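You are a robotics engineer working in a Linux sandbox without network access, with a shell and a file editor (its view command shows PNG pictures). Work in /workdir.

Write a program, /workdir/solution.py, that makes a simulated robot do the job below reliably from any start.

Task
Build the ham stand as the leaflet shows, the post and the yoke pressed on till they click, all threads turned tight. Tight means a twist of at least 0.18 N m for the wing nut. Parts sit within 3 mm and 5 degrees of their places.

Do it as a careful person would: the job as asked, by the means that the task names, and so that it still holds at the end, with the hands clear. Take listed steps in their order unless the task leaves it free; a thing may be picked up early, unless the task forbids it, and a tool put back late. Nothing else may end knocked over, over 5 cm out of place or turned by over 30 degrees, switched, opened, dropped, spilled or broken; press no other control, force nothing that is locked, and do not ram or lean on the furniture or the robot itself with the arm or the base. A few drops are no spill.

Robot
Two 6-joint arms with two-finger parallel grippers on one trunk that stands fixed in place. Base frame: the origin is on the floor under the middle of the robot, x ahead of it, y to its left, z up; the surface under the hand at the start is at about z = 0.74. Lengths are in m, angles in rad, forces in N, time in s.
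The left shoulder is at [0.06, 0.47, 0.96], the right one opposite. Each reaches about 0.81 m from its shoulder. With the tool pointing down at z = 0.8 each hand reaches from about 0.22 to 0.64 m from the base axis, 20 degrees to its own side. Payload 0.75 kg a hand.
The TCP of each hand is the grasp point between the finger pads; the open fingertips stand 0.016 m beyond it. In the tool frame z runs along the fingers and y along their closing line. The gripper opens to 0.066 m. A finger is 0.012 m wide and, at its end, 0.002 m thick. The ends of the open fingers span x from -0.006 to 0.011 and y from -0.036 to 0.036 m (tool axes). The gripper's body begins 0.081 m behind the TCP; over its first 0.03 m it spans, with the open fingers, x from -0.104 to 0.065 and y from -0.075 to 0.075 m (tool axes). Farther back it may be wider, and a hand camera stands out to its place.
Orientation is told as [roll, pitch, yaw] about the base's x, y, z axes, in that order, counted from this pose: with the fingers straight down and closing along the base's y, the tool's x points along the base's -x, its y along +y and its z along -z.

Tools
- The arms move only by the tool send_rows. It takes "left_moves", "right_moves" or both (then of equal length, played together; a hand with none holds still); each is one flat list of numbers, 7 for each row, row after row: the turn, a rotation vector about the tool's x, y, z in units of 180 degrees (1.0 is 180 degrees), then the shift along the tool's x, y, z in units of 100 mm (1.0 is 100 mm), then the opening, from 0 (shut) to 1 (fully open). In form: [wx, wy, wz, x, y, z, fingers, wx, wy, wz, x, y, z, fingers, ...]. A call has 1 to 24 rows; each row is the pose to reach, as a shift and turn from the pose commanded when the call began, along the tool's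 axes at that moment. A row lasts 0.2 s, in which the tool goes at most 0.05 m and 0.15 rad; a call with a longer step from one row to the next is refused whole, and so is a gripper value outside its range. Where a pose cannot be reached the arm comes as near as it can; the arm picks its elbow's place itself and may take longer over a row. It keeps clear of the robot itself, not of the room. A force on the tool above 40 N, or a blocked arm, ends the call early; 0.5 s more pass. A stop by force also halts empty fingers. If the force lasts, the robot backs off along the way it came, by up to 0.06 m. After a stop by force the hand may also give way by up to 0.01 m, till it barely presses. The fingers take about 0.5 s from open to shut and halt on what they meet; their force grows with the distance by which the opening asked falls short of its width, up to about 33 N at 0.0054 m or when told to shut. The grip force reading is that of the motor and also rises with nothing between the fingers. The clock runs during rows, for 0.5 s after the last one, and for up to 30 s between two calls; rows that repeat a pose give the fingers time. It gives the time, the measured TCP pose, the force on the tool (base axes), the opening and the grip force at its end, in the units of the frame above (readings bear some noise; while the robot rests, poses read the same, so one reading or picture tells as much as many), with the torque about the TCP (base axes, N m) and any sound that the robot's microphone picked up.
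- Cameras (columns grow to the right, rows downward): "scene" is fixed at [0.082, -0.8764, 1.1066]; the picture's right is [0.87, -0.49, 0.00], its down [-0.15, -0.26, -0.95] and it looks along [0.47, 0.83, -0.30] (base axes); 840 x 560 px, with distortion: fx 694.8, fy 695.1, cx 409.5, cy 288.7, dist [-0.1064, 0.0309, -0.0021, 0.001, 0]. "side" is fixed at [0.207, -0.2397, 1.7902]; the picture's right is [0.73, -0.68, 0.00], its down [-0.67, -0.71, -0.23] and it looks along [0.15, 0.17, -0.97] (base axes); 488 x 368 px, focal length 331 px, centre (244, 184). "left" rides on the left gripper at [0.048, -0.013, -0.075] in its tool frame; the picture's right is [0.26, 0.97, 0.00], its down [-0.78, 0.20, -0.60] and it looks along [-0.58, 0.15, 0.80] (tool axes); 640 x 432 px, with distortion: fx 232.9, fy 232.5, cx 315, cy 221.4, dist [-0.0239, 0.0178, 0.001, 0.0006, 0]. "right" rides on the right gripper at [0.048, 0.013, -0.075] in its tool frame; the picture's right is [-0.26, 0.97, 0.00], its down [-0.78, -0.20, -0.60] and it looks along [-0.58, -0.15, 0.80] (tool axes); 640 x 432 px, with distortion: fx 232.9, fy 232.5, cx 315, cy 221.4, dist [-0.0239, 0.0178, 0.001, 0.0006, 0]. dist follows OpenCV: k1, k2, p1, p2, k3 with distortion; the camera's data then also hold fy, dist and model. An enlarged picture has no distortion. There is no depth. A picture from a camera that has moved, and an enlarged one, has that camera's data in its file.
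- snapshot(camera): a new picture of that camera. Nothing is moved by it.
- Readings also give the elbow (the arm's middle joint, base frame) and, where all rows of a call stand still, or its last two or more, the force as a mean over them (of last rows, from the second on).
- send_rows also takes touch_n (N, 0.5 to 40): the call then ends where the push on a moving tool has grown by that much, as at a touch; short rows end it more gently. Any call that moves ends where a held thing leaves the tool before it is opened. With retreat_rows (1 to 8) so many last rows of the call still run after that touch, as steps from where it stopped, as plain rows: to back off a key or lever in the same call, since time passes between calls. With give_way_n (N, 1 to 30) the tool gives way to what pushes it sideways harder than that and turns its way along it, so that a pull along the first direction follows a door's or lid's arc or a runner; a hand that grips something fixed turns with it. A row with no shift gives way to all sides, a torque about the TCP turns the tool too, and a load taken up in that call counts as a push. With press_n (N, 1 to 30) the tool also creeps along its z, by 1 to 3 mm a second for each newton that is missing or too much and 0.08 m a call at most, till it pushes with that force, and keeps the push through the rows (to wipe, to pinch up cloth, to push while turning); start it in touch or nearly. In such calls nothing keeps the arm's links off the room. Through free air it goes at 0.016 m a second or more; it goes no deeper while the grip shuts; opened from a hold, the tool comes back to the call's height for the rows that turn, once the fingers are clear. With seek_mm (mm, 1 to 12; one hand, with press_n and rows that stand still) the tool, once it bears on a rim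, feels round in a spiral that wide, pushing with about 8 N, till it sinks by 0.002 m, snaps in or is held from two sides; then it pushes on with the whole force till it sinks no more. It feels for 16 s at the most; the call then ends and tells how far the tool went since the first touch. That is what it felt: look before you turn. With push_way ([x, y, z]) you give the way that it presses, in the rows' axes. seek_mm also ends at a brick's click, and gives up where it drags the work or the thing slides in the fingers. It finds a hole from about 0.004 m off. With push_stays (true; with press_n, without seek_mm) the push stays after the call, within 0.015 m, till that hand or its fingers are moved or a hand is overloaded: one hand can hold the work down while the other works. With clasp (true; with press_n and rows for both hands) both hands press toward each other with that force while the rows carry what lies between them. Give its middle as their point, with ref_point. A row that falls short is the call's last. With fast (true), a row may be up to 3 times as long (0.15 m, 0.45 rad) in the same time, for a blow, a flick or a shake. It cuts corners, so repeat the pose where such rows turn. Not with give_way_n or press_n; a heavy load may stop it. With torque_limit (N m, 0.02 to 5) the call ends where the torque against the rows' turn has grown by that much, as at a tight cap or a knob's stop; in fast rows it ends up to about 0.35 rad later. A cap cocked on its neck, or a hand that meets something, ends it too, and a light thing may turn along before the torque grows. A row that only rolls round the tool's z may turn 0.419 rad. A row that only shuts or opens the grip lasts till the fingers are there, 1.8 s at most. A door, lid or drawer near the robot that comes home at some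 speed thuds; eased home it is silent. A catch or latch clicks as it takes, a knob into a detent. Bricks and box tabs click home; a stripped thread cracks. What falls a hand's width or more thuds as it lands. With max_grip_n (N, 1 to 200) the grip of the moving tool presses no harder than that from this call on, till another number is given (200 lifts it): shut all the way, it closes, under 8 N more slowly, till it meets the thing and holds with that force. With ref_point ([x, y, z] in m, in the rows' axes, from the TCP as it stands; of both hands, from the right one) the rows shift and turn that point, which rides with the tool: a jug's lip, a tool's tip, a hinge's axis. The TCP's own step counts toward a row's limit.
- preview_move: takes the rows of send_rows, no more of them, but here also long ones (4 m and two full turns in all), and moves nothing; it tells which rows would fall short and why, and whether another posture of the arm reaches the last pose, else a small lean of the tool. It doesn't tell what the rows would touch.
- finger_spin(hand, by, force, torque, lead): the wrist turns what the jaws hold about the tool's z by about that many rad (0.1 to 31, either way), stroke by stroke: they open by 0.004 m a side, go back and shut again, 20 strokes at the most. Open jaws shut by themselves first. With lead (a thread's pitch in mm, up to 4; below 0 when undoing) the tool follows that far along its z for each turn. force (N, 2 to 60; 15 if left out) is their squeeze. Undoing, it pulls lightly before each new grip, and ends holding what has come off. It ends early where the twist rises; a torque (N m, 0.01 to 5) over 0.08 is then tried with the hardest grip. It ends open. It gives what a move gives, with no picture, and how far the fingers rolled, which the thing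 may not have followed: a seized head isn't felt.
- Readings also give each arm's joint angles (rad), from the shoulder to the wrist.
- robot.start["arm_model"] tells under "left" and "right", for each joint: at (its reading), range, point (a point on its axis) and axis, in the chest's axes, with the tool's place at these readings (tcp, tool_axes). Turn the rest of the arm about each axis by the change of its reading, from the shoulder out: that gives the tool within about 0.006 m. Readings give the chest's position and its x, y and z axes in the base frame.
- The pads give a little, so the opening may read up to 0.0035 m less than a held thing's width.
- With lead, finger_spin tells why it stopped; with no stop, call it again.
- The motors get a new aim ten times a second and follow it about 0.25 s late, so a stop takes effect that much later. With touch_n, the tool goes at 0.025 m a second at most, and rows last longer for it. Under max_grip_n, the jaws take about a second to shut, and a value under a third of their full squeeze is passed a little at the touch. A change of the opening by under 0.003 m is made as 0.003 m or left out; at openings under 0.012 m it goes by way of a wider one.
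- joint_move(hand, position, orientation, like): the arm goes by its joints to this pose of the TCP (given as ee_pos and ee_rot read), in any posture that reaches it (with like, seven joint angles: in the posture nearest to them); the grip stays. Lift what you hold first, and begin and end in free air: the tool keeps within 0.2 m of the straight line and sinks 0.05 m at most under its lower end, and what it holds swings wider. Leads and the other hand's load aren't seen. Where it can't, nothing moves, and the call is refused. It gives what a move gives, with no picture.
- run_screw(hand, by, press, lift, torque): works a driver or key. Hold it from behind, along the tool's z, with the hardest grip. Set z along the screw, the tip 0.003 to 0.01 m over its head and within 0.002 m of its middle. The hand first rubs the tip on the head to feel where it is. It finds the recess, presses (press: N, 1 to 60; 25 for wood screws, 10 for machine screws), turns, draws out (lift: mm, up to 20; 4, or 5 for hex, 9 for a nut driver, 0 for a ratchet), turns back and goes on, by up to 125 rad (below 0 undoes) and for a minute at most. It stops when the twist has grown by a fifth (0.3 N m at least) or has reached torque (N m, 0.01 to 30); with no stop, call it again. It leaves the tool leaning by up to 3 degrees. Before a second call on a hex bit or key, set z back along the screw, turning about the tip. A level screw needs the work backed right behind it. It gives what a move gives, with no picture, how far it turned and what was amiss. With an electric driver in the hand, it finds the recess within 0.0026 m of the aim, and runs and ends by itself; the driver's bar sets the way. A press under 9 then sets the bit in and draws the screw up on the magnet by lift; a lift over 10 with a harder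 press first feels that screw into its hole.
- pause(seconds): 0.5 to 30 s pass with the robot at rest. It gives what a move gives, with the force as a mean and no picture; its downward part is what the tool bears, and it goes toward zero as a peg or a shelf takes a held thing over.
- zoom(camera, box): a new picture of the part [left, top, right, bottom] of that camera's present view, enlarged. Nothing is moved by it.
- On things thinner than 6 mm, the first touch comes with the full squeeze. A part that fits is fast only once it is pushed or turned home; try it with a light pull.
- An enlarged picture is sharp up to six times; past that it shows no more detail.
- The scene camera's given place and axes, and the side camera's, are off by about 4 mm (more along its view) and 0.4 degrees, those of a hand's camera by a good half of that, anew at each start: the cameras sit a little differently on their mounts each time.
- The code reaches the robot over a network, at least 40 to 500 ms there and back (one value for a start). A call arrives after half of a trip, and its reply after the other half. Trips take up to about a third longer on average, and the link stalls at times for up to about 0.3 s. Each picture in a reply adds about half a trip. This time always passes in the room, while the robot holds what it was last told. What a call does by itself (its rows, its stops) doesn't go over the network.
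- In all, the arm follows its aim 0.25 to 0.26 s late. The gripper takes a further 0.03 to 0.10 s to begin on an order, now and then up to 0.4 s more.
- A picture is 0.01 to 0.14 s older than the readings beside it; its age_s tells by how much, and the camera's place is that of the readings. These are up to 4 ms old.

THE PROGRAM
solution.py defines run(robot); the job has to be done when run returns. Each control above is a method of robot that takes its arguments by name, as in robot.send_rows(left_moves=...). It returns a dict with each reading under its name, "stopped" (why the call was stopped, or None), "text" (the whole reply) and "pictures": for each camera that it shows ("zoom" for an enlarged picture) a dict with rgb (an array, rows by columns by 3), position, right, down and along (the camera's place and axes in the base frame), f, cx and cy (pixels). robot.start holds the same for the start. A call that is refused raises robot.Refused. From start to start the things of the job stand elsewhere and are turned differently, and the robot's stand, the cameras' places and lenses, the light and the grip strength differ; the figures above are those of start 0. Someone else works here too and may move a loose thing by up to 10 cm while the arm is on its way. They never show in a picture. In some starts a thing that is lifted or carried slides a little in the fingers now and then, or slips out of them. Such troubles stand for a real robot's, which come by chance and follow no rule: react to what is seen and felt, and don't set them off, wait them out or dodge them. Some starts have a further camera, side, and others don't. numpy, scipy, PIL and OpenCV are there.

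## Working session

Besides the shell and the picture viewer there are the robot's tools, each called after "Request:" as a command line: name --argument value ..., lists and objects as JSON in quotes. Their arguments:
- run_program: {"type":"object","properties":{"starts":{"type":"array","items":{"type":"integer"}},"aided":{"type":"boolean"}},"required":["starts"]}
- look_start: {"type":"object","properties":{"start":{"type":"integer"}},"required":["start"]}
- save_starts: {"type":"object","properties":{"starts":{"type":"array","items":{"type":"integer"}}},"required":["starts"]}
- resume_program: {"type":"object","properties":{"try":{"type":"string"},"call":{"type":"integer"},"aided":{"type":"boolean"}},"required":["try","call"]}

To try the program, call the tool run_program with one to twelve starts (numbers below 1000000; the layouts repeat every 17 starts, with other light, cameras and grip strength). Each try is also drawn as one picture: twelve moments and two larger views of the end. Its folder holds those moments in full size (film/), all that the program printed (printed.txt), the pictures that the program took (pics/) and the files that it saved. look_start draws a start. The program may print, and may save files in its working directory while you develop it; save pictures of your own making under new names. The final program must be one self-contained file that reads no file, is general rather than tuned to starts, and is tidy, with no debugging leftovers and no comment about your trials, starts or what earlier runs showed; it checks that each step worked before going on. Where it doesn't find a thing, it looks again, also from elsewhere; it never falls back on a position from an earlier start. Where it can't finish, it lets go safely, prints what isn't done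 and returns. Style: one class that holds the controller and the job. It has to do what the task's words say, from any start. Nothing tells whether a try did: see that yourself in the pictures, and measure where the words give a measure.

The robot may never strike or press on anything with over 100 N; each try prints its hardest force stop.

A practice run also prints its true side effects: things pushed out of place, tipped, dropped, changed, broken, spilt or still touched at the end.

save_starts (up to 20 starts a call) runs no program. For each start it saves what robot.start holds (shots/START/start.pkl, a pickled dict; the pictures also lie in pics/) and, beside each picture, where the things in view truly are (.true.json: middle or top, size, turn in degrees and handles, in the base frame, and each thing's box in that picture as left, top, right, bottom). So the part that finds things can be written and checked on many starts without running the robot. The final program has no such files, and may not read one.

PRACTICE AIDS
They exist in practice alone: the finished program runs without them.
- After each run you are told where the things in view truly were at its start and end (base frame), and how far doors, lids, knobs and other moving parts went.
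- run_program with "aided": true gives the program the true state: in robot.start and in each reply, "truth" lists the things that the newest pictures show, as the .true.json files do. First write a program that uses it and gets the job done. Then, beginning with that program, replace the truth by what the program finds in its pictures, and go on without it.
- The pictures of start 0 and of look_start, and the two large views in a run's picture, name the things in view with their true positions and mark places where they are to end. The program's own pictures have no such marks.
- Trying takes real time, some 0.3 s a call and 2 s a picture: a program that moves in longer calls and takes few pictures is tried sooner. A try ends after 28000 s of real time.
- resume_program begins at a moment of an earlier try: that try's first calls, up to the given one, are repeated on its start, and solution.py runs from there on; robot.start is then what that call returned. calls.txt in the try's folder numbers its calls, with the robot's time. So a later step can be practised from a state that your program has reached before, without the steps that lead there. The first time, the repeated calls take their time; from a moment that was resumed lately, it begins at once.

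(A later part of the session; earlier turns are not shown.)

View /workdir/pics/a.png

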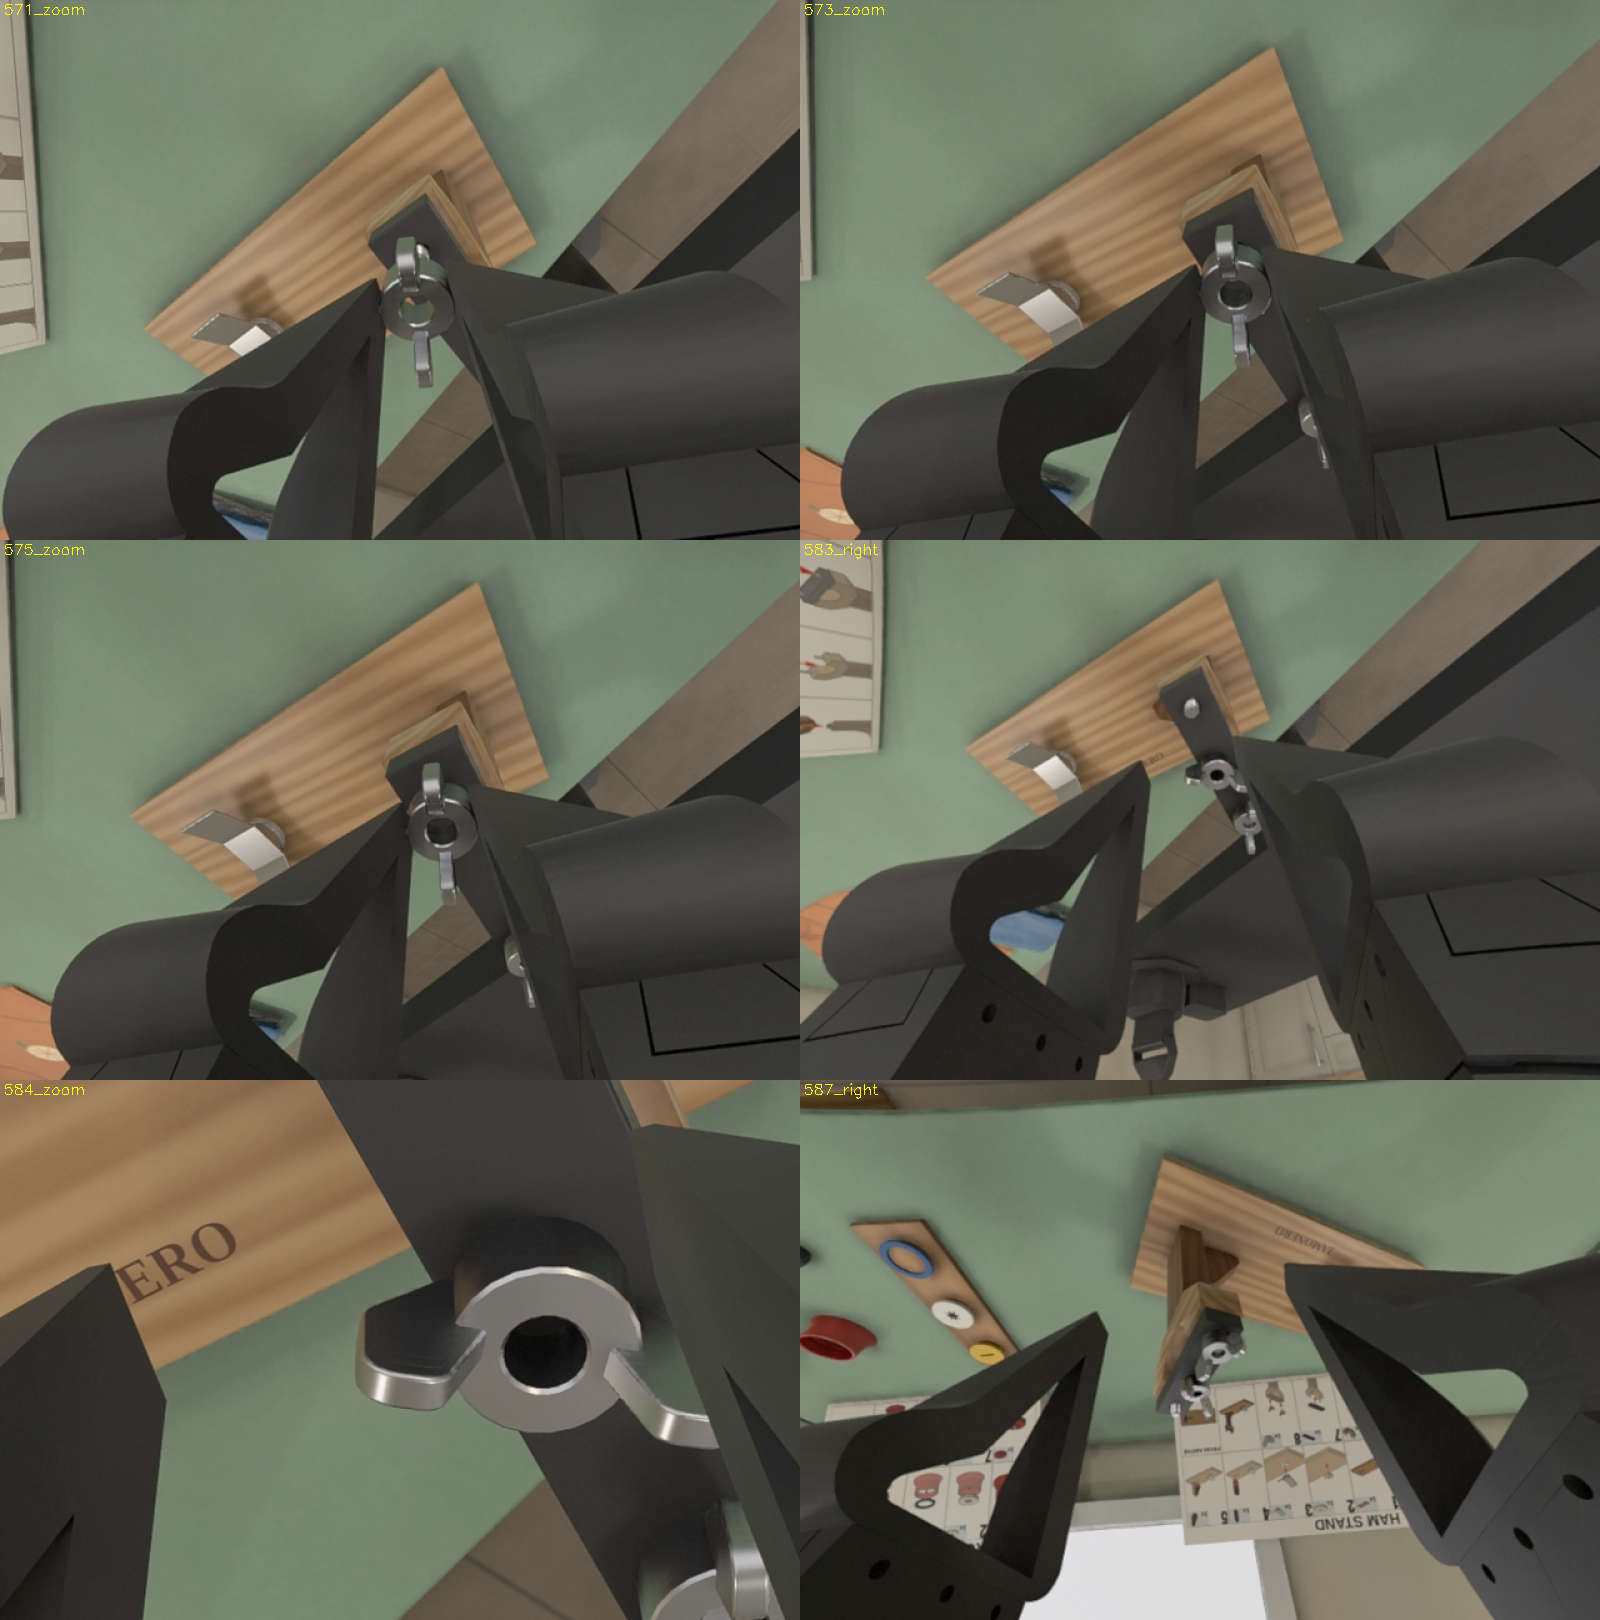

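```bash
cd /workdir; ls; wc -l src/*.py; cat src/a_geometry.py
```

```text
dev
pics
runs
shots
solution.py
src
src_027
src_029
src_030
src_037
src_038
start0
tab.py
   481 src/a_geometry.py
   193 src/b_parts.py
   311 src/c_state.py
   154 src/d_motion.py
   267 src/e_plan.py
   330 src/f_handle.py
   184 src/g_job.py
  1920 total
"""Builds the ham stand: ring, cradle, post, brace, yoke, bar and two wing nuts, in the leaflet's order.

The parts are found by their colour and outline and measured by fitting their edges in the pictures. One Kalman filter
holds the poses of all parts and cameras together with the arms' errors, so every picture also calibrates the robot.
A planner picks arm and grasp for each part, with stops on the way where a part has to change hands or be stood up.
Lengths are in metres, except in the tables of shapes and grasps, which are in millimetres.
"""
import itertools
from types import SimpleNamespace

import cv2
import numpy as np
from numpy.linalg import inv, norm
from scipy import ndimage
from scipy.spatial import ConvexHull
from scipy.spatial.transform import Rotation

MM = 0.001
TABLE, TABLE_TONE = 0.74, (4.8, -0.16, 0.22)
X, Y, Z = 0, 1, 2
UP = np.array([0.0, 0.0, 1.0])
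Bag = type('Bag', (SimpleNamespace,), dict(__eq__=object.__eq__, __ne__=object.__ne__, __hash__=object.__hash__))


# ---------------------------------------------------------------- rigid frames (4 x 4, singly or stacked)

def shift(place):
    place = np.asarray(place, float)
    T = np.tile(np.eye(4), place.shape[:-1] + (1, 1))
    T[..., :3, 3] = place
    return T


def turn(axis, angle):
    T = shift(np.zeros(np.shape(angle) + (3,)))
    i, j = (axis + 1) % 3, (axis + 2) % 3
    T[..., i, i] = T[..., j, j] = np.cos(angle)
    T[..., j, i] = np.sin(angle)
    T[..., i, j] = -np.sin(angle)
    return T


def frame(place, axes):
    T = shift(place)
    T[..., :3, :3] = axes
    return T


def apply(T, points):
    return np.asarray(points) @ np.swapaxes(T[..., :3, :3], -1, -2) + (T[:, None, :3, 3] if T.ndim > 2 else T[:3, 3])


def nudge(T, step):
    """T, shifted and turned about its own origin by a six-vector."""
    return frame(T[:3, 3] + step[:3], Rotation.from_rotvec(step[3:]).as_matrix() @ T[:3, :3])


def offset(A, B):
    """The six-vector that nudges A to B."""
    return np.r_[B[:3, 3] - A[:3, 3], Rotation.from_matrix(B[:3, :3] @ A[:3, :3].T).as_rotvec()]


def carry_over(T, point):
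    """Maps a small motion of the frame T, in its own axes, to the motion of a point riding with it."""
    A = np.kron(np.eye(2), T[:3, :3])
    A[:3, 3:] = np.cross(T[:3, :3].T, point - T[:3, 3]).T
    return A


def spread(lengths, degrees):
    """Standard deviations of a pose, from millimetres and degrees."""
    return np.r_[np.broadcast_to(lengths, 3) * MM, np.radians(np.broadcast_to(degrees, 3))]


def raised(T, height):
    return shift(height * UP) @ T


def backed(T, distance):
    return T @ shift(-distance * UP)


def heading(T):
    return np.arctan2(T[..., 1, 0], T[..., 0, 0])


def tilt(T):
    return np.arccos(np.clip(abs(T[..., 2, 2]), 0, 1))


# ---------------------------------------------------------------- the arms

SIDES = {'left': 1, 'right': -1}
DOWN = turn(Y, np.pi)
LINKS = [((0, 0, 0), Z), ((0, 0, 0), Y), ((0.0595, 0, 0.3), Y), ((0, 0, 0.3), Z), ((0, 0, 0), Y), ((0, 0, 0), Z)]
WRIST_TO_TOOL = 0.1997
FULL_OPENING = 0.066
TRUNK = 0.14
LEAST_BEND = 0.12
LOWEST = np.array([-2.0, -1.2, 0.48, -2.5, 0.3, -2.9])
HIGHEST = np.array([2.0, 1.14, 2.7, 2.5, 2.1, 2.9])
STIFFNESS = np.array([43, 265, 227, 78, 37, 11.5])
SAG = np.array([0, 2.74, 3.2, 16, 10.5, 0]) * 1e-3
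STICTION = np.array([4.2, 2.5, 7.5, 2, 2.2, 4.9]) * 1e-3
STICTION_UNDER_LOAD = np.array([0, 1.45, 0, 3, 4, 0]) * 1e-3
SCATTER = 0.002


def joint_frames(q):
    """The frames of the six joints and of the tool, from the shoulder."""
    frames = [np.eye(4)]
    for (reach, axis), angle in zip(LINKS, np.moveaxis(q, -1, 0)):
        frames.append(frames[-1] @ shift(reach) @ turn(axis, angle))
    return frames[1:] + [frames[-1] @ shift(WRIST_TO_TOOL * UP)]


def tool_of(q):
    return joint_frames(q)[-1]


def joints_for(T):
    """Joint angles, elbow up, for tool frames taken from the shoulder; not a number where they are out of reach."""
    wrist = T[..., :3, 3] - WRIST_TO_TOOL * T[..., :3, 2]
    upper, fore = norm(LINKS[2][0]), LINKS[3][0][2]
    crank = np.arctan2(LINKS[2][0][0], LINKS[2][0][2])
    cosine = ((wrist ** 2).sum(-1) - upper ** 2 - fore ** 2) / (2 * upper * fore)
    bend = np.arccos(np.where(abs(cosine) <= 1, cosine, np.nan))
    swing = np.arctan2(wrist[..., 1], wrist[..., 0])
    slope = np.arctan2(norm(wrist[..., :2], axis=-1), wrist[..., 2])
    slope = slope - np.arctan2(fore * np.sin(bend), upper + fore * np.cos(bend))
    M = turn(Y, -slope - bend) @ turn(Z, -swing) @ T
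    return np.stack([swing, slope - crank, bend + crank, np.arctan2(M[..., 1, 2], M[..., 0, 2]),
                     np.arccos(np.clip(M[..., 2, 2], -1, 1)), np.arctan2(M[..., 2, 1], -M[..., 2, 0])], -1)


def mechanics(q, load=0.0):
    """The tool's Jacobian and the joints' gravity torques."""
    frames = joint_frames(q)
    places = np.array([T[:3, 3] for T in frames])
    axes = np.array([T[:3, axis] for T, (_, axis) in zip(frames, LINKS)])
    torque = np.zeros(6)
    for last, near, far, share, mass in ((1, 1, 2, 0.5, 0.8), (2, 2, 3, 0.5, 0.7), (5, 5, 6, 0.4, 0.85),
                                         (5, 5, 6, 1, load)):
        centre = places[near] + share * (places[far] - places[near])
        torque[:last + 1] -= 9.81 * mass * np.cross(axes, centre - places[:6])[:last + 1, 2]
    return np.r_[np.cross(axes, places[6] - places[:6]).T, axes.T], torque


def damped_inverse(J):
    return np.linalg.solve(J.T @ J + np.eye(6) / 0.1 ** 2, J.T)


def strain(q):
    """How awkward postures are; infinite outside the joints' ranges."""
    room = np.nan_to_num(np.minimum(q - LOWEST, HIGHEST - q), nan=-1)
    cost = (np.clip(1 - room / [0.3, 0.15, 0.4, 0.6, 0.4, 0.3], 0, 1) ** 2).sum(-1)
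    return np.where((room > 0).all(-1), cost, np.inf)


# ---------------------------------------------------------------- shapes, as unions of convex solids

def block(*levels, x=0):
    """Corners of rectangles, given as (height, length, width)."""
    return np.array([(x + u * a / 2, v * b / 2, z) for z, a, b in levels
                     for u, v in ((-1, -1), (-1, 1), (1, 1), (1, -1))])


def lathe(*levels, x=0, y=0, corners=24):
    """Corners of circles, given as (height, diameter)."""
    angles = np.arange(corners) * 2 * np.pi / corners
    return np.array([(x + d / 2 * np.cos(a), y + d / 2 * np.sin(a), z) for z, d in levels for a in angles])


def prism(outline, thickness, axis):
    return np.concatenate([np.insert(np.array(outline, float), axis, s * thickness / 2, 1) for s in (-1, 1)])


def box(*ranges):
    return np.array(list(itertools.product(*ranges)), float)


def both_sides(solids, axis):
    return [V * np.where(np.arange(3) == axis, s, 1) for s in (-1, 1) for V in solids]


def yoke_solids():
    angles = np.linspace(0, np.pi / 2, 7)
    trough = np.c_[27 * np.sin(angles), 50 - 27 * np.cos(angles)]
    outside = [[(0, 0), (15, 0)], [(15, 0), (30, 0)], [(30, 0)], [(30, 0), (56, 24)], [(56, 24)], [(56, 24), (56, 50)]]
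    half = [prism(np.r_[trough[k:k + 2], outside[k]], 32, X) for k in range(6)]
    return both_sides(half + [lathe((50, 7.9), (71.2, 7.9), (72.2, 5.9), y=42, corners=20)], Y)


def finger_solids(gap):
    blade = np.r_[box((-1.3, 8.6), (0.37, 2.1), (17.5,)), box((20.1,), (4.65, 23.6), (-36.6,)),
                  box((-22.8, 20.1), (5.8, 23.9), (-51.4,))]
    knuckle = lathe((4.5, 17), (25.4, 17), x=21, y=-50.6, corners=12)[:, [0, 2, 1]]
    return both_sides([V + [0, gap / MM / 2, 0] for V in (blade, knuckle, box((-22, 20), (5.8, 24.5), (-85, -51)))], Y)


PALM = [box((-24, 22), (-75, 75), (-96, -68)), box((-25, 36), (-45, 45), (-135, -92)),
        box((-28, 28), (-30, 30), (-225, -135)), box((38, 66), (-32, 32), (-94, -66)),
        prism([(-62, -150), (-30, -120), (-94, -81), (-122, -112), (-100, -135)], 76, Y)]
FOREARM = [box((-30, 30), (-30, 30), (-20, 320))]

# Solids, rims of holes (with the way they open), the radius of the edges and, for mirroring metal, how well they show.
SHAPES = {
    'board': ([block((-24.1, 380, 160), (0, 380, 160)), lathe((0, 9.9), (19.6, 9.9), (21, 7.1), x=-90)],
              [(block((0, 19.2, 39.4), x=140), 1), (block((0, 35, 19.3), x=94.7), 1)], 0.5),
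    'ring': ([lathe((0, 42), (8.5, 42), corners=48)], [(lathe((8.5, 11.1)), 1), (lathe((0, 11.1)), -1)], 0.5),
    'cradle': ([lathe((0, 38.4), (13.9, 38.4), corners=32), block((13.9, 42, 39.4), (16.7, 42, 37.4))]
               + both_sides([prism([(19.7, 13.9), (18.7, 16.7), (50.8, 39.2), (52.2, 36.9)], 42, X)], Y), [], 0, 0.85),
    'post': ([block((0, 28, 50), (140, 28, 50)), block((0, 18.2, 38.3), (-17.9, 18.2, 38.3), (-19.4, 15.2, 35.3)),
              block((140, 14, 24.2), (153.5, 14, 24.2), (155, 11, 21.2))], [], 1.5),
    'brace': ([prism([(28, 0), (28, 80.2), (14.1, 80.2), (-28, 14.1), (-28, 0)], 18, Y),
               block((0, 34.4, 18), (-17.7, 34.4, 18), (-19.2, 31.4, 15), x=-3)], [], 0.8),
    'yoke': (yoke_solids(), [(block((0, 14.3, 24.7)), -1)], 0.5),
    'bar': ([block((0, 26, 112), (14, 26, 112))],
            [(lathe((z, 9.7), y=y), way) for y in (-42, 42) for z, way in ((14, 1), (0, -1))], 0.5),
    'nut': ([lathe((0, 20), (12.1, 20), corners=32)]
            + both_sides([prism([(9.8, 1.2), (19.7, 11), (19.7, 20.4), (17.5, 23), (11.6, 23), (6.6, 12.1)], 3.9, Y)], X),
            [(lathe((12.1, 9)), 1)], 0.5, 0.75),
}


def body_of(solids):
    """Corners and face planes of convex solids, in metres."""
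    solids = [V * MM for V in solids]
    planes = [np.unique(ConvexHull(V).equations.round(7) + 0.0, axis=0) for V in solids]
    corners = np.concatenate(solids)
    centre = (corners.min(0) + corners.max(0)) / 2
    return Bag(solids=solids, planes=planes, corners=corners, centre=centre, radius=norm(corners - centre, axis=1).max())


def distance_to(body, points):
    """How far points lie outside a body; negative inside."""
    return np.min([(points @ E[:, :3].T + E[:, 3]).max(-1) for E in body.planes], 0)


def skin_of(solids, spacing):
    """Points all over the faces of solids, corners included, in metres."""
    points = []
    for V in solids:
        hull = ConvexHull(V)
        points.append(V[hull.vertices])
        for a, b, c in V[hull.simplices]:
            n = int(2 * max(norm(b - a), norm(c - a), norm(c - b)) / spacing) + 1
            u, v = np.array([(i, j) for i in range(n + 1) for j in range(n + 1 - i)]).T / n
            points.append(a + np.outer(u, b - a) + np.outer(v, c - a))
    points = np.concatenate(points)
    return points[np.unique((points / spacing).round(), axis=0, return_index=True)[1]] * MM


def edge_model(solids, rims=(), fillet=0, clarity=1, spacing=0.6):
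    """A body with points along its edges, each with its direction and the normals of the two faces that meet there."""
    model, edges = body_of(solids), []
    for V in model.solids:
        hull = ConvexHull(V)
        normals = hull.equations[:, :3]
        for face, (corners, neighbours) in enumerate(zip(hull.simplices, hull.neighbors)):
            edges += [(V[corners[k - 1]], V[corners[k - 2]], normals[face], normals[other])
                      for k, other in enumerate(neighbours) if other > face and normals[face] @ normals[other] < 0.99999]
    for loop, way in rims:
        edges += [(p * MM, q * MM, way * UP, way * UP) for p, q in zip(loop, np.roll(loop, 1, 0))]
    rows = []
    for p, q, a, b in edges:
        count = max(1, int(norm(q - p) / MM / spacing))
        rows += [(p + (q - p) * (k + 0.5) / count, (q - p) / count, a, b) for k in range(count)]
    points, steps, a, b = np.swapaxes(rows, 0, 1)
    along, flatness = steps / norm(steps, axis=1)[:, None], (a * b).sum(1)
    angles = (np.arange(36)[:, None] + 0.37) * np.pi / 18
    around = points[:, None] + 0.1 * MM * (a[:, None] * np.cos(angles) + np.cross(along, a)[:, None] * np.sin(angles))
    filled = (distance_to(model, around) < 0).mean(1)
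    rim, bare = flatness > 0.99999, filled < 0.54 - np.arccos(flatness.clip(-1, 1)) / (2 * np.pi)
    keep = rim | bare | ((abs(filled - 0.5) > 0.06) & (filled < 0.94))
    model.points, model.steps, model.a, model.b = points[keep], steps[keep], a[keep], b[keep]
    model.clarity, model.crease = clarity, (rim | ~bare | (flatness < 0.9))[keep]
    model.fillet = (bare & ~rim)[keep] * fillet * MM
    return model


def joined(members):
    """One edge model of several, each given with its pose."""
    whole = body_of([apply(T, V) / MM for model, T in members for V in model.solids])
    whole.points = np.concatenate([apply(T, model.points) for model, T in members])
    for key in ('steps', 'a', 'b'):
        vars(whole)[key] = np.concatenate([vars(model)[key] @ T[:3, :3].T for model, T in members])
    for key in ('crease', 'fillet'):
        vars(whole)[key] = np.concatenate([vars(model)[key] for model, _ in members])
    whole.clarity = np.mean([model.clarity for model, _ in members])
    return whole


# ---------------------------------------------------------------- pictures

def view_of(picture):
    """A picture without distortion, with the colour channels that edges are sought in."""
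    rgb, f, cx, cy = picture['rgb'], picture['f'], picture['cx'], picture['cy']
    if 'dist' in picture:
        lens, plain = (np.array([[f, 0, cx], [0, fy, cy], [0, 0, 1]]) for fy in (picture['fy'], f))
        maps = cv2.initUndistortRectifyMap(lens, np.array(picture['dist']), None, plain, rgb.shape[1::-1], cv2.CV_32FC1)
        rgb = cv2.remap(rgb, *maps, cv2.INTER_CUBIC, borderMode=cv2.BORDER_REPLICATE)
    smooth = cv2.GaussianBlur(rgb.astype(np.float32), (0, 0), 0.7)
    channels = smooth @ np.float32([[0.33, 2, 0.5], [0.33, -2, 0.5], [0.33, 0, -1]])
    axes = Rotation.from_matrix(np.array([picture['right'], picture['down'], picture['along']]).T).as_matrix()
    return Bag(rgb=rgb, channels=channels, f=f, centre=np.array([cx, cy]) - 0.5, size=np.array(rgb.shape[1::-1]),
               T=frame(picture['position'], axes), covered=None, colours=None)


def project(view, points):
    local = (np.asarray(points) - view.T[:3, 3]) @ view.T[:3, :3]
    return local[..., :2] / np.maximum(local[..., 2:], 0.003) * view.f + view.centre, local[..., 2]


def point_at(view, pixel, height):
    ray = view.T[:3, :3] @ np.r_[(pixel - view.centre) / view.f, 1]
    return view.T[:3, 3] + ray * (height - view.T[2, 3]) / min(ray[2], -1e-3)


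def in_picture(view, pixels, depth, border=3):
    return (depth > 0.02) & (pixels > border).all(-1) & (pixels < view.size - 1 - border).all(-1)


def silhouette(view, body, T):
    mask = np.zeros(view.size[::-1], np.uint8)
    for V in body.solids:
        pixels, depth = project(view, apply(T, V))
        if depth.min() > 0.003:
            cv2.fillConvexPoly(mask, cv2.convexHull((pixels * 8).round().astype(np.int32)), 1, shift=3)
    return mask


def hidden(body, eye, points, margin):
    """Which points the body, grown by a margin, hides from the eye; all in the body's frame."""
    rays, centre = points - eye, body.centre - eye
    nearest = rays * np.clip(rays @ centre / (rays ** 2).sum(1), 0, 1)[:, None]
    near = np.flatnonzero(norm(nearest - centre, axis=1) < body.radius + 2 * MM)
    out = np.zeros(len(points), bool)
    for E in body.planes if len(near) else ():
        rate = rays[near] @ E[:, :3].T + 1e-12
        crossing = (margin - E[:, :3] @ eye - E[:, 3]) / rate
        out[near] |= np.where(rate < 0, crossing, 0).max(1).clip(0) < np.where(rate > 0, crossing, 1).min(1).clip(max=1)
    return out


def edge_points(view, model, T, screens, spacing):
    """Visible points of a model's edges, some pixels apart, with their normals.

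    J tells how they move along those with the pose, and then with the model's thickness and with its size.
    """
    eye = apply(inv(T), view.T[:3, 3])
    front_a, front_b = (((eye - model.points) * normal).sum(1) > 0 for normal in (model.a, model.b))
    outline = front_a != front_b
    k = np.r_[np.flatnonzero(outline), np.flatnonzero(front_a & front_b & model.crease)]
    pixels, depth = project(view, apply(T, model.points[k]))
    steps = project(view, apply(T, model.points[k] + model.steps[k]))[0] - pixels
    length = norm(steps, axis=1)
    keep = in_picture(view, pixels, depth) & (length * depth > 0.25 * view.f * norm(model.steps[k], axis=1))
    keep &= np.diff(np.r_[0, np.cumsum(length * keep) // (spacing / 2)]) > 0
    keep[keep] = ~hidden(model, eye, model.points[k[keep]], -0.1 * MM)
    keep = np.flatnonzero(keep)[np.unique(pixels[keep] // spacing @ [1, 1000], return_index=True)[1]]
    for body, place, margin in screens:
        back = inv(place)
        keep = keep[~hidden(body, apply(back, view.T[:3, 3]), apply(back @ T, model.points[k[keep]]), margin)]
    k, along = k[keep], steps[keep] / length[keep, None]
    middle = model.a[k] + model.b[k]
    out = np.cross(model.steps[k], eye - model.points[k])
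    out = np.where(outline[k, None], out * np.sign((out * middle).sum(1))[:, None], middle)
    out /= norm(out, axis=1)[:, None] + 1e-15
    rounding = out - middle / ((middle ** 2).sum(1)[:, None] / 2).clip(0.5)
    points = apply(T, model.points[k] + model.fillet[k, None] * rounding)
    pixels, depth = project(view, points)
    normals = np.c_[-along[:, 1], along[:, 0]]
    rate = np.c_[normals * view.f, -((pixels - view.centre) * normals).sum(1)] / depth[:, None] @ view.T[:3, :3].T
    growth = [(rate @ T[:3, :3] * way).sum(1) for way in (out, (model.points[k] - model.centre) / model.radius)]
    return Bag(pixels=pixels, along=along, normals=normals, depth=depth, outline=outline[k],
               J=np.c_[rate, np.cross(points - T[:3, 3], rate), np.transpose(growth)])


def edges_across(view, points, reach):
    """Places and strengths of the picture's edges along the normals of the points."""
    steps = np.arange(-reach - 1, reach + 2)
    lines = points.pixels[:, None] + points.normals[:, None] * steps[:, None]
    colour = np.mean([cv2.remap(view.channels, np.float32(lines + aside * points.along[:, None]), None, cv2.INTER_LINEAR,
                                borderMode=cv2.BORDER_REPLICATE) for aside in (-1.5, 0, 1.5)], 0)
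    slope = norm(colour[:, 2:] - colour[:, :-2], axis=2)
    before, after = np.roll(slope, 1, 1), np.roll(slope, -1, 1)
    places = steps[1:-1] + np.clip(0.5 * (before - after) / np.minimum(before + after - 2 * slope, -1e-6), -0.5, 0.5)
    contrast = (slope / (cv2.blur(colour[:, 1:-1, 0], (7, 1)) + 25)) ** 2
    strength = np.where((slope > before) & (slope >= after), contrast / (contrast + 0.01), 0)
    strength[:, [0, -1]] = 0
    if view.covered is not None:
        strength *= cv2.remap(view.covered, np.float32(lines[:, 1:-1]), None, cv2.INTER_NEAREST) == 0
    return places, strength


def coarse_step(view, points, covariance):
    """The likely step of a pose that brings most of its edge points onto edges, by an annealed random search."""
    random, root = np.random.default_rng(0), np.linalg.cholesky(covariance)
    A = points.J[:, :6] @ root
    reach = int(np.clip(3 * np.percentile(norm(A, axis=1), 90), 4, 80))
    strength = np.pad(edges_across(view, points, reach)[1], ((0, 0), (25, 25)))
    trials, width, scatter = np.r_[np.zeros((1, 6)), random.normal(size=(1500, 6))], max(1.2, reach / 10), 0.5
    for _ in range(7):
        near = range(-int(2.5 * width), int(2.5 * width) + 1)
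        reward = np.max([np.roll(strength, k, 1) * np.float32(np.exp(-0.5 * (k / width) ** 2)) for k in near], 0)
        index = np.clip(np.rint(trials @ A.T).astype(int) + reach + 25, 0, reward.shape[1] - 1)
        best = trials[np.argsort(0.003 * (trials ** 2).sum(1) - reward[np.arange(len(A)), index].mean(1))[:40]]
        jump = np.linalg.cholesky(inv(A.T @ A / len(A) / width ** 2 + np.eye(6) / scatter ** 2))
        trials = np.r_[best, np.repeat(best, 20, 0) + 0.6 * random.normal(size=(800, 6)) @ jump.T]
        width, scatter = max(1.2, 0.7 * width), 0.8 * scatter
    return root @ best[0]


def fit_edges(view, model, guess, covariance, screens):
    """Fits a model to the picture. Gives pose, score and what the edges tell of the pose, or None if too few show."""
    T, prior = guess, inv(covariance)
    for search in (covariance, 0.3 * covariance, 0.05 * covariance):
        points = edge_points(view, model, T, screens, 5)
        if len(points.J) < 10:
            return None
        if np.mean((points.J[:, :6] @ search * points.J[:, :6]).sum(1)) > 1.5:
            T = nudge(T, coarse_step(view, points, search))
    for reach in (2.5, 2, 1.5, 1.2, 1.2):
        points = edge_points(view, model, T, screens, 3.5)
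        J, K = points.J[:, :6], points.J[:, 6:]
        if len(J) < 14:
            return None
        places, strength = edges_across(view, points, int(2 * reach) + 2)
        best = np.arange(len(J)), (strength * np.exp(-0.5 * (places / reach) ** 2)).argmax(1)
        miss, strength = places[best], strength[best]
        noise = (0.4 ** 2 + (0.15 * MM * view.f / points.depth) ** 2) * max(1, len(J) / 25)
        left = miss
        for _ in range(4):
            weight = strength / (1 + (2 * left / reach) ** 2) ** 2 / noise
            growth = np.linalg.solve(K.T * weight @ K + np.eye(2) / (0.2 * MM) ** 2, K.T * weight)
            gather = J.T * weight - J.T * weight @ K @ growth
            step = np.linalg.solve(gather @ J + prior, gather @ miss - prior @ offset(guess, T))
            left = miss - J @ step - K @ (growth @ (miss - J @ step))
        pull = gather @ (miss + J @ offset(guess, T))
        T = nudge(T, step)
    score = np.average(strength * np.exp(-0.5 * left ** 2), weights=np.where(points.outline, 1, 0.5))
    return Bag(T=T, score=score / model.clarity, count=len(J), information=gather @ J, pull=pull)


def colours_of(view):
    """Masks of the table, of wood, of dark wood and of colourless things, by their tone against the table's."""
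    logs = np.log(cv2.GaussianBlur(view.rgb.astype(np.float32), (0, 0), 0.7) + 4)
    tone = np.dstack([logs.mean(2), logs[..., 0] - logs[..., 1], logs[..., 1] - logs[..., 2]])
    pixels, depth = project(view, box(np.linspace(0.3, 0.66, 25), np.linspace(-0.6, 0.6, 80), (TABLE,)))
    samples = tone[tuple(np.int32(pixels[in_picture(view, pixels, depth)]).T[::-1])]
    samples = np.r_[samples[(samples[:, 0] > 3.5) & (samples[:, 1] < 0.05)], [TABLE_TONE]]
    green = samples[:, 2] - samples[:, 1]
    light, red, yellow = np.moveaxis(tone - np.median(samples[green > np.percentile(green, 90) - 0.12], 0), 2, 0)
    wood = red > 0.28
    table = (red < 0.085) & (red > -0.12) & (yellow > -0.09) & (light > -1.2)
    return dict(table=table, wood=wood, dark=wood & (light + 2 * yellow < -0.15), plain=~table & ~wood)


def outline_matches(view, body, rests, place, blob, known):
    """Resting poses near a place, best first, rated by how well their outline covers a blob; 'known' pixels count."""
    scale = min(1.0, 28 * project(view, place)[1] / (view.f * body.radius))
    origin = project(view, place)[0] - 64 / scale
    window = Bag(T=view.T, f=view.f * scale, centre=(view.centre - origin) * scale, size=np.array([128, 128]))
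    warp = np.c_[np.eye(2), -origin] * scale
    blob, known = (cv2.warpAffine(np.float32(mask), warp, (128, 128)) for mask in (blob, known))
    blob, known, matches = np.pad(blob, 16), np.pad(known, 16), []
    for rest, period in rests:
        for yaw in np.radians(np.arange(0, period, 10)):
            T = turn(Z, yaw) @ rest
            centre = apply(T, body.centre)
            T = shift(point_at(view, project(view, place)[0], centre[2]) - centre) @ T
            for _ in range(2):
                mask = np.float32(silhouette(window, body, T))
                shared, seen = (cv2.matchTemplate(image, mask, cv2.TM_CCORR) for image in (blob, known))
                rating = 2 * shared / (seen + blob.sum() + 0.15 * (mask.sum() - seen) + 1)
                best = np.unravel_index(rating.argmax(), rating.shape)
                centre = apply(T, body.centre)
                T = shift(point_at(window, project(window, centre)[0] + best[::-1] - 16, centre[2]) - centre) @ T
            matches.append((rating[best], T))
    return sorted(matches, key=lambda match: -match[0])
```

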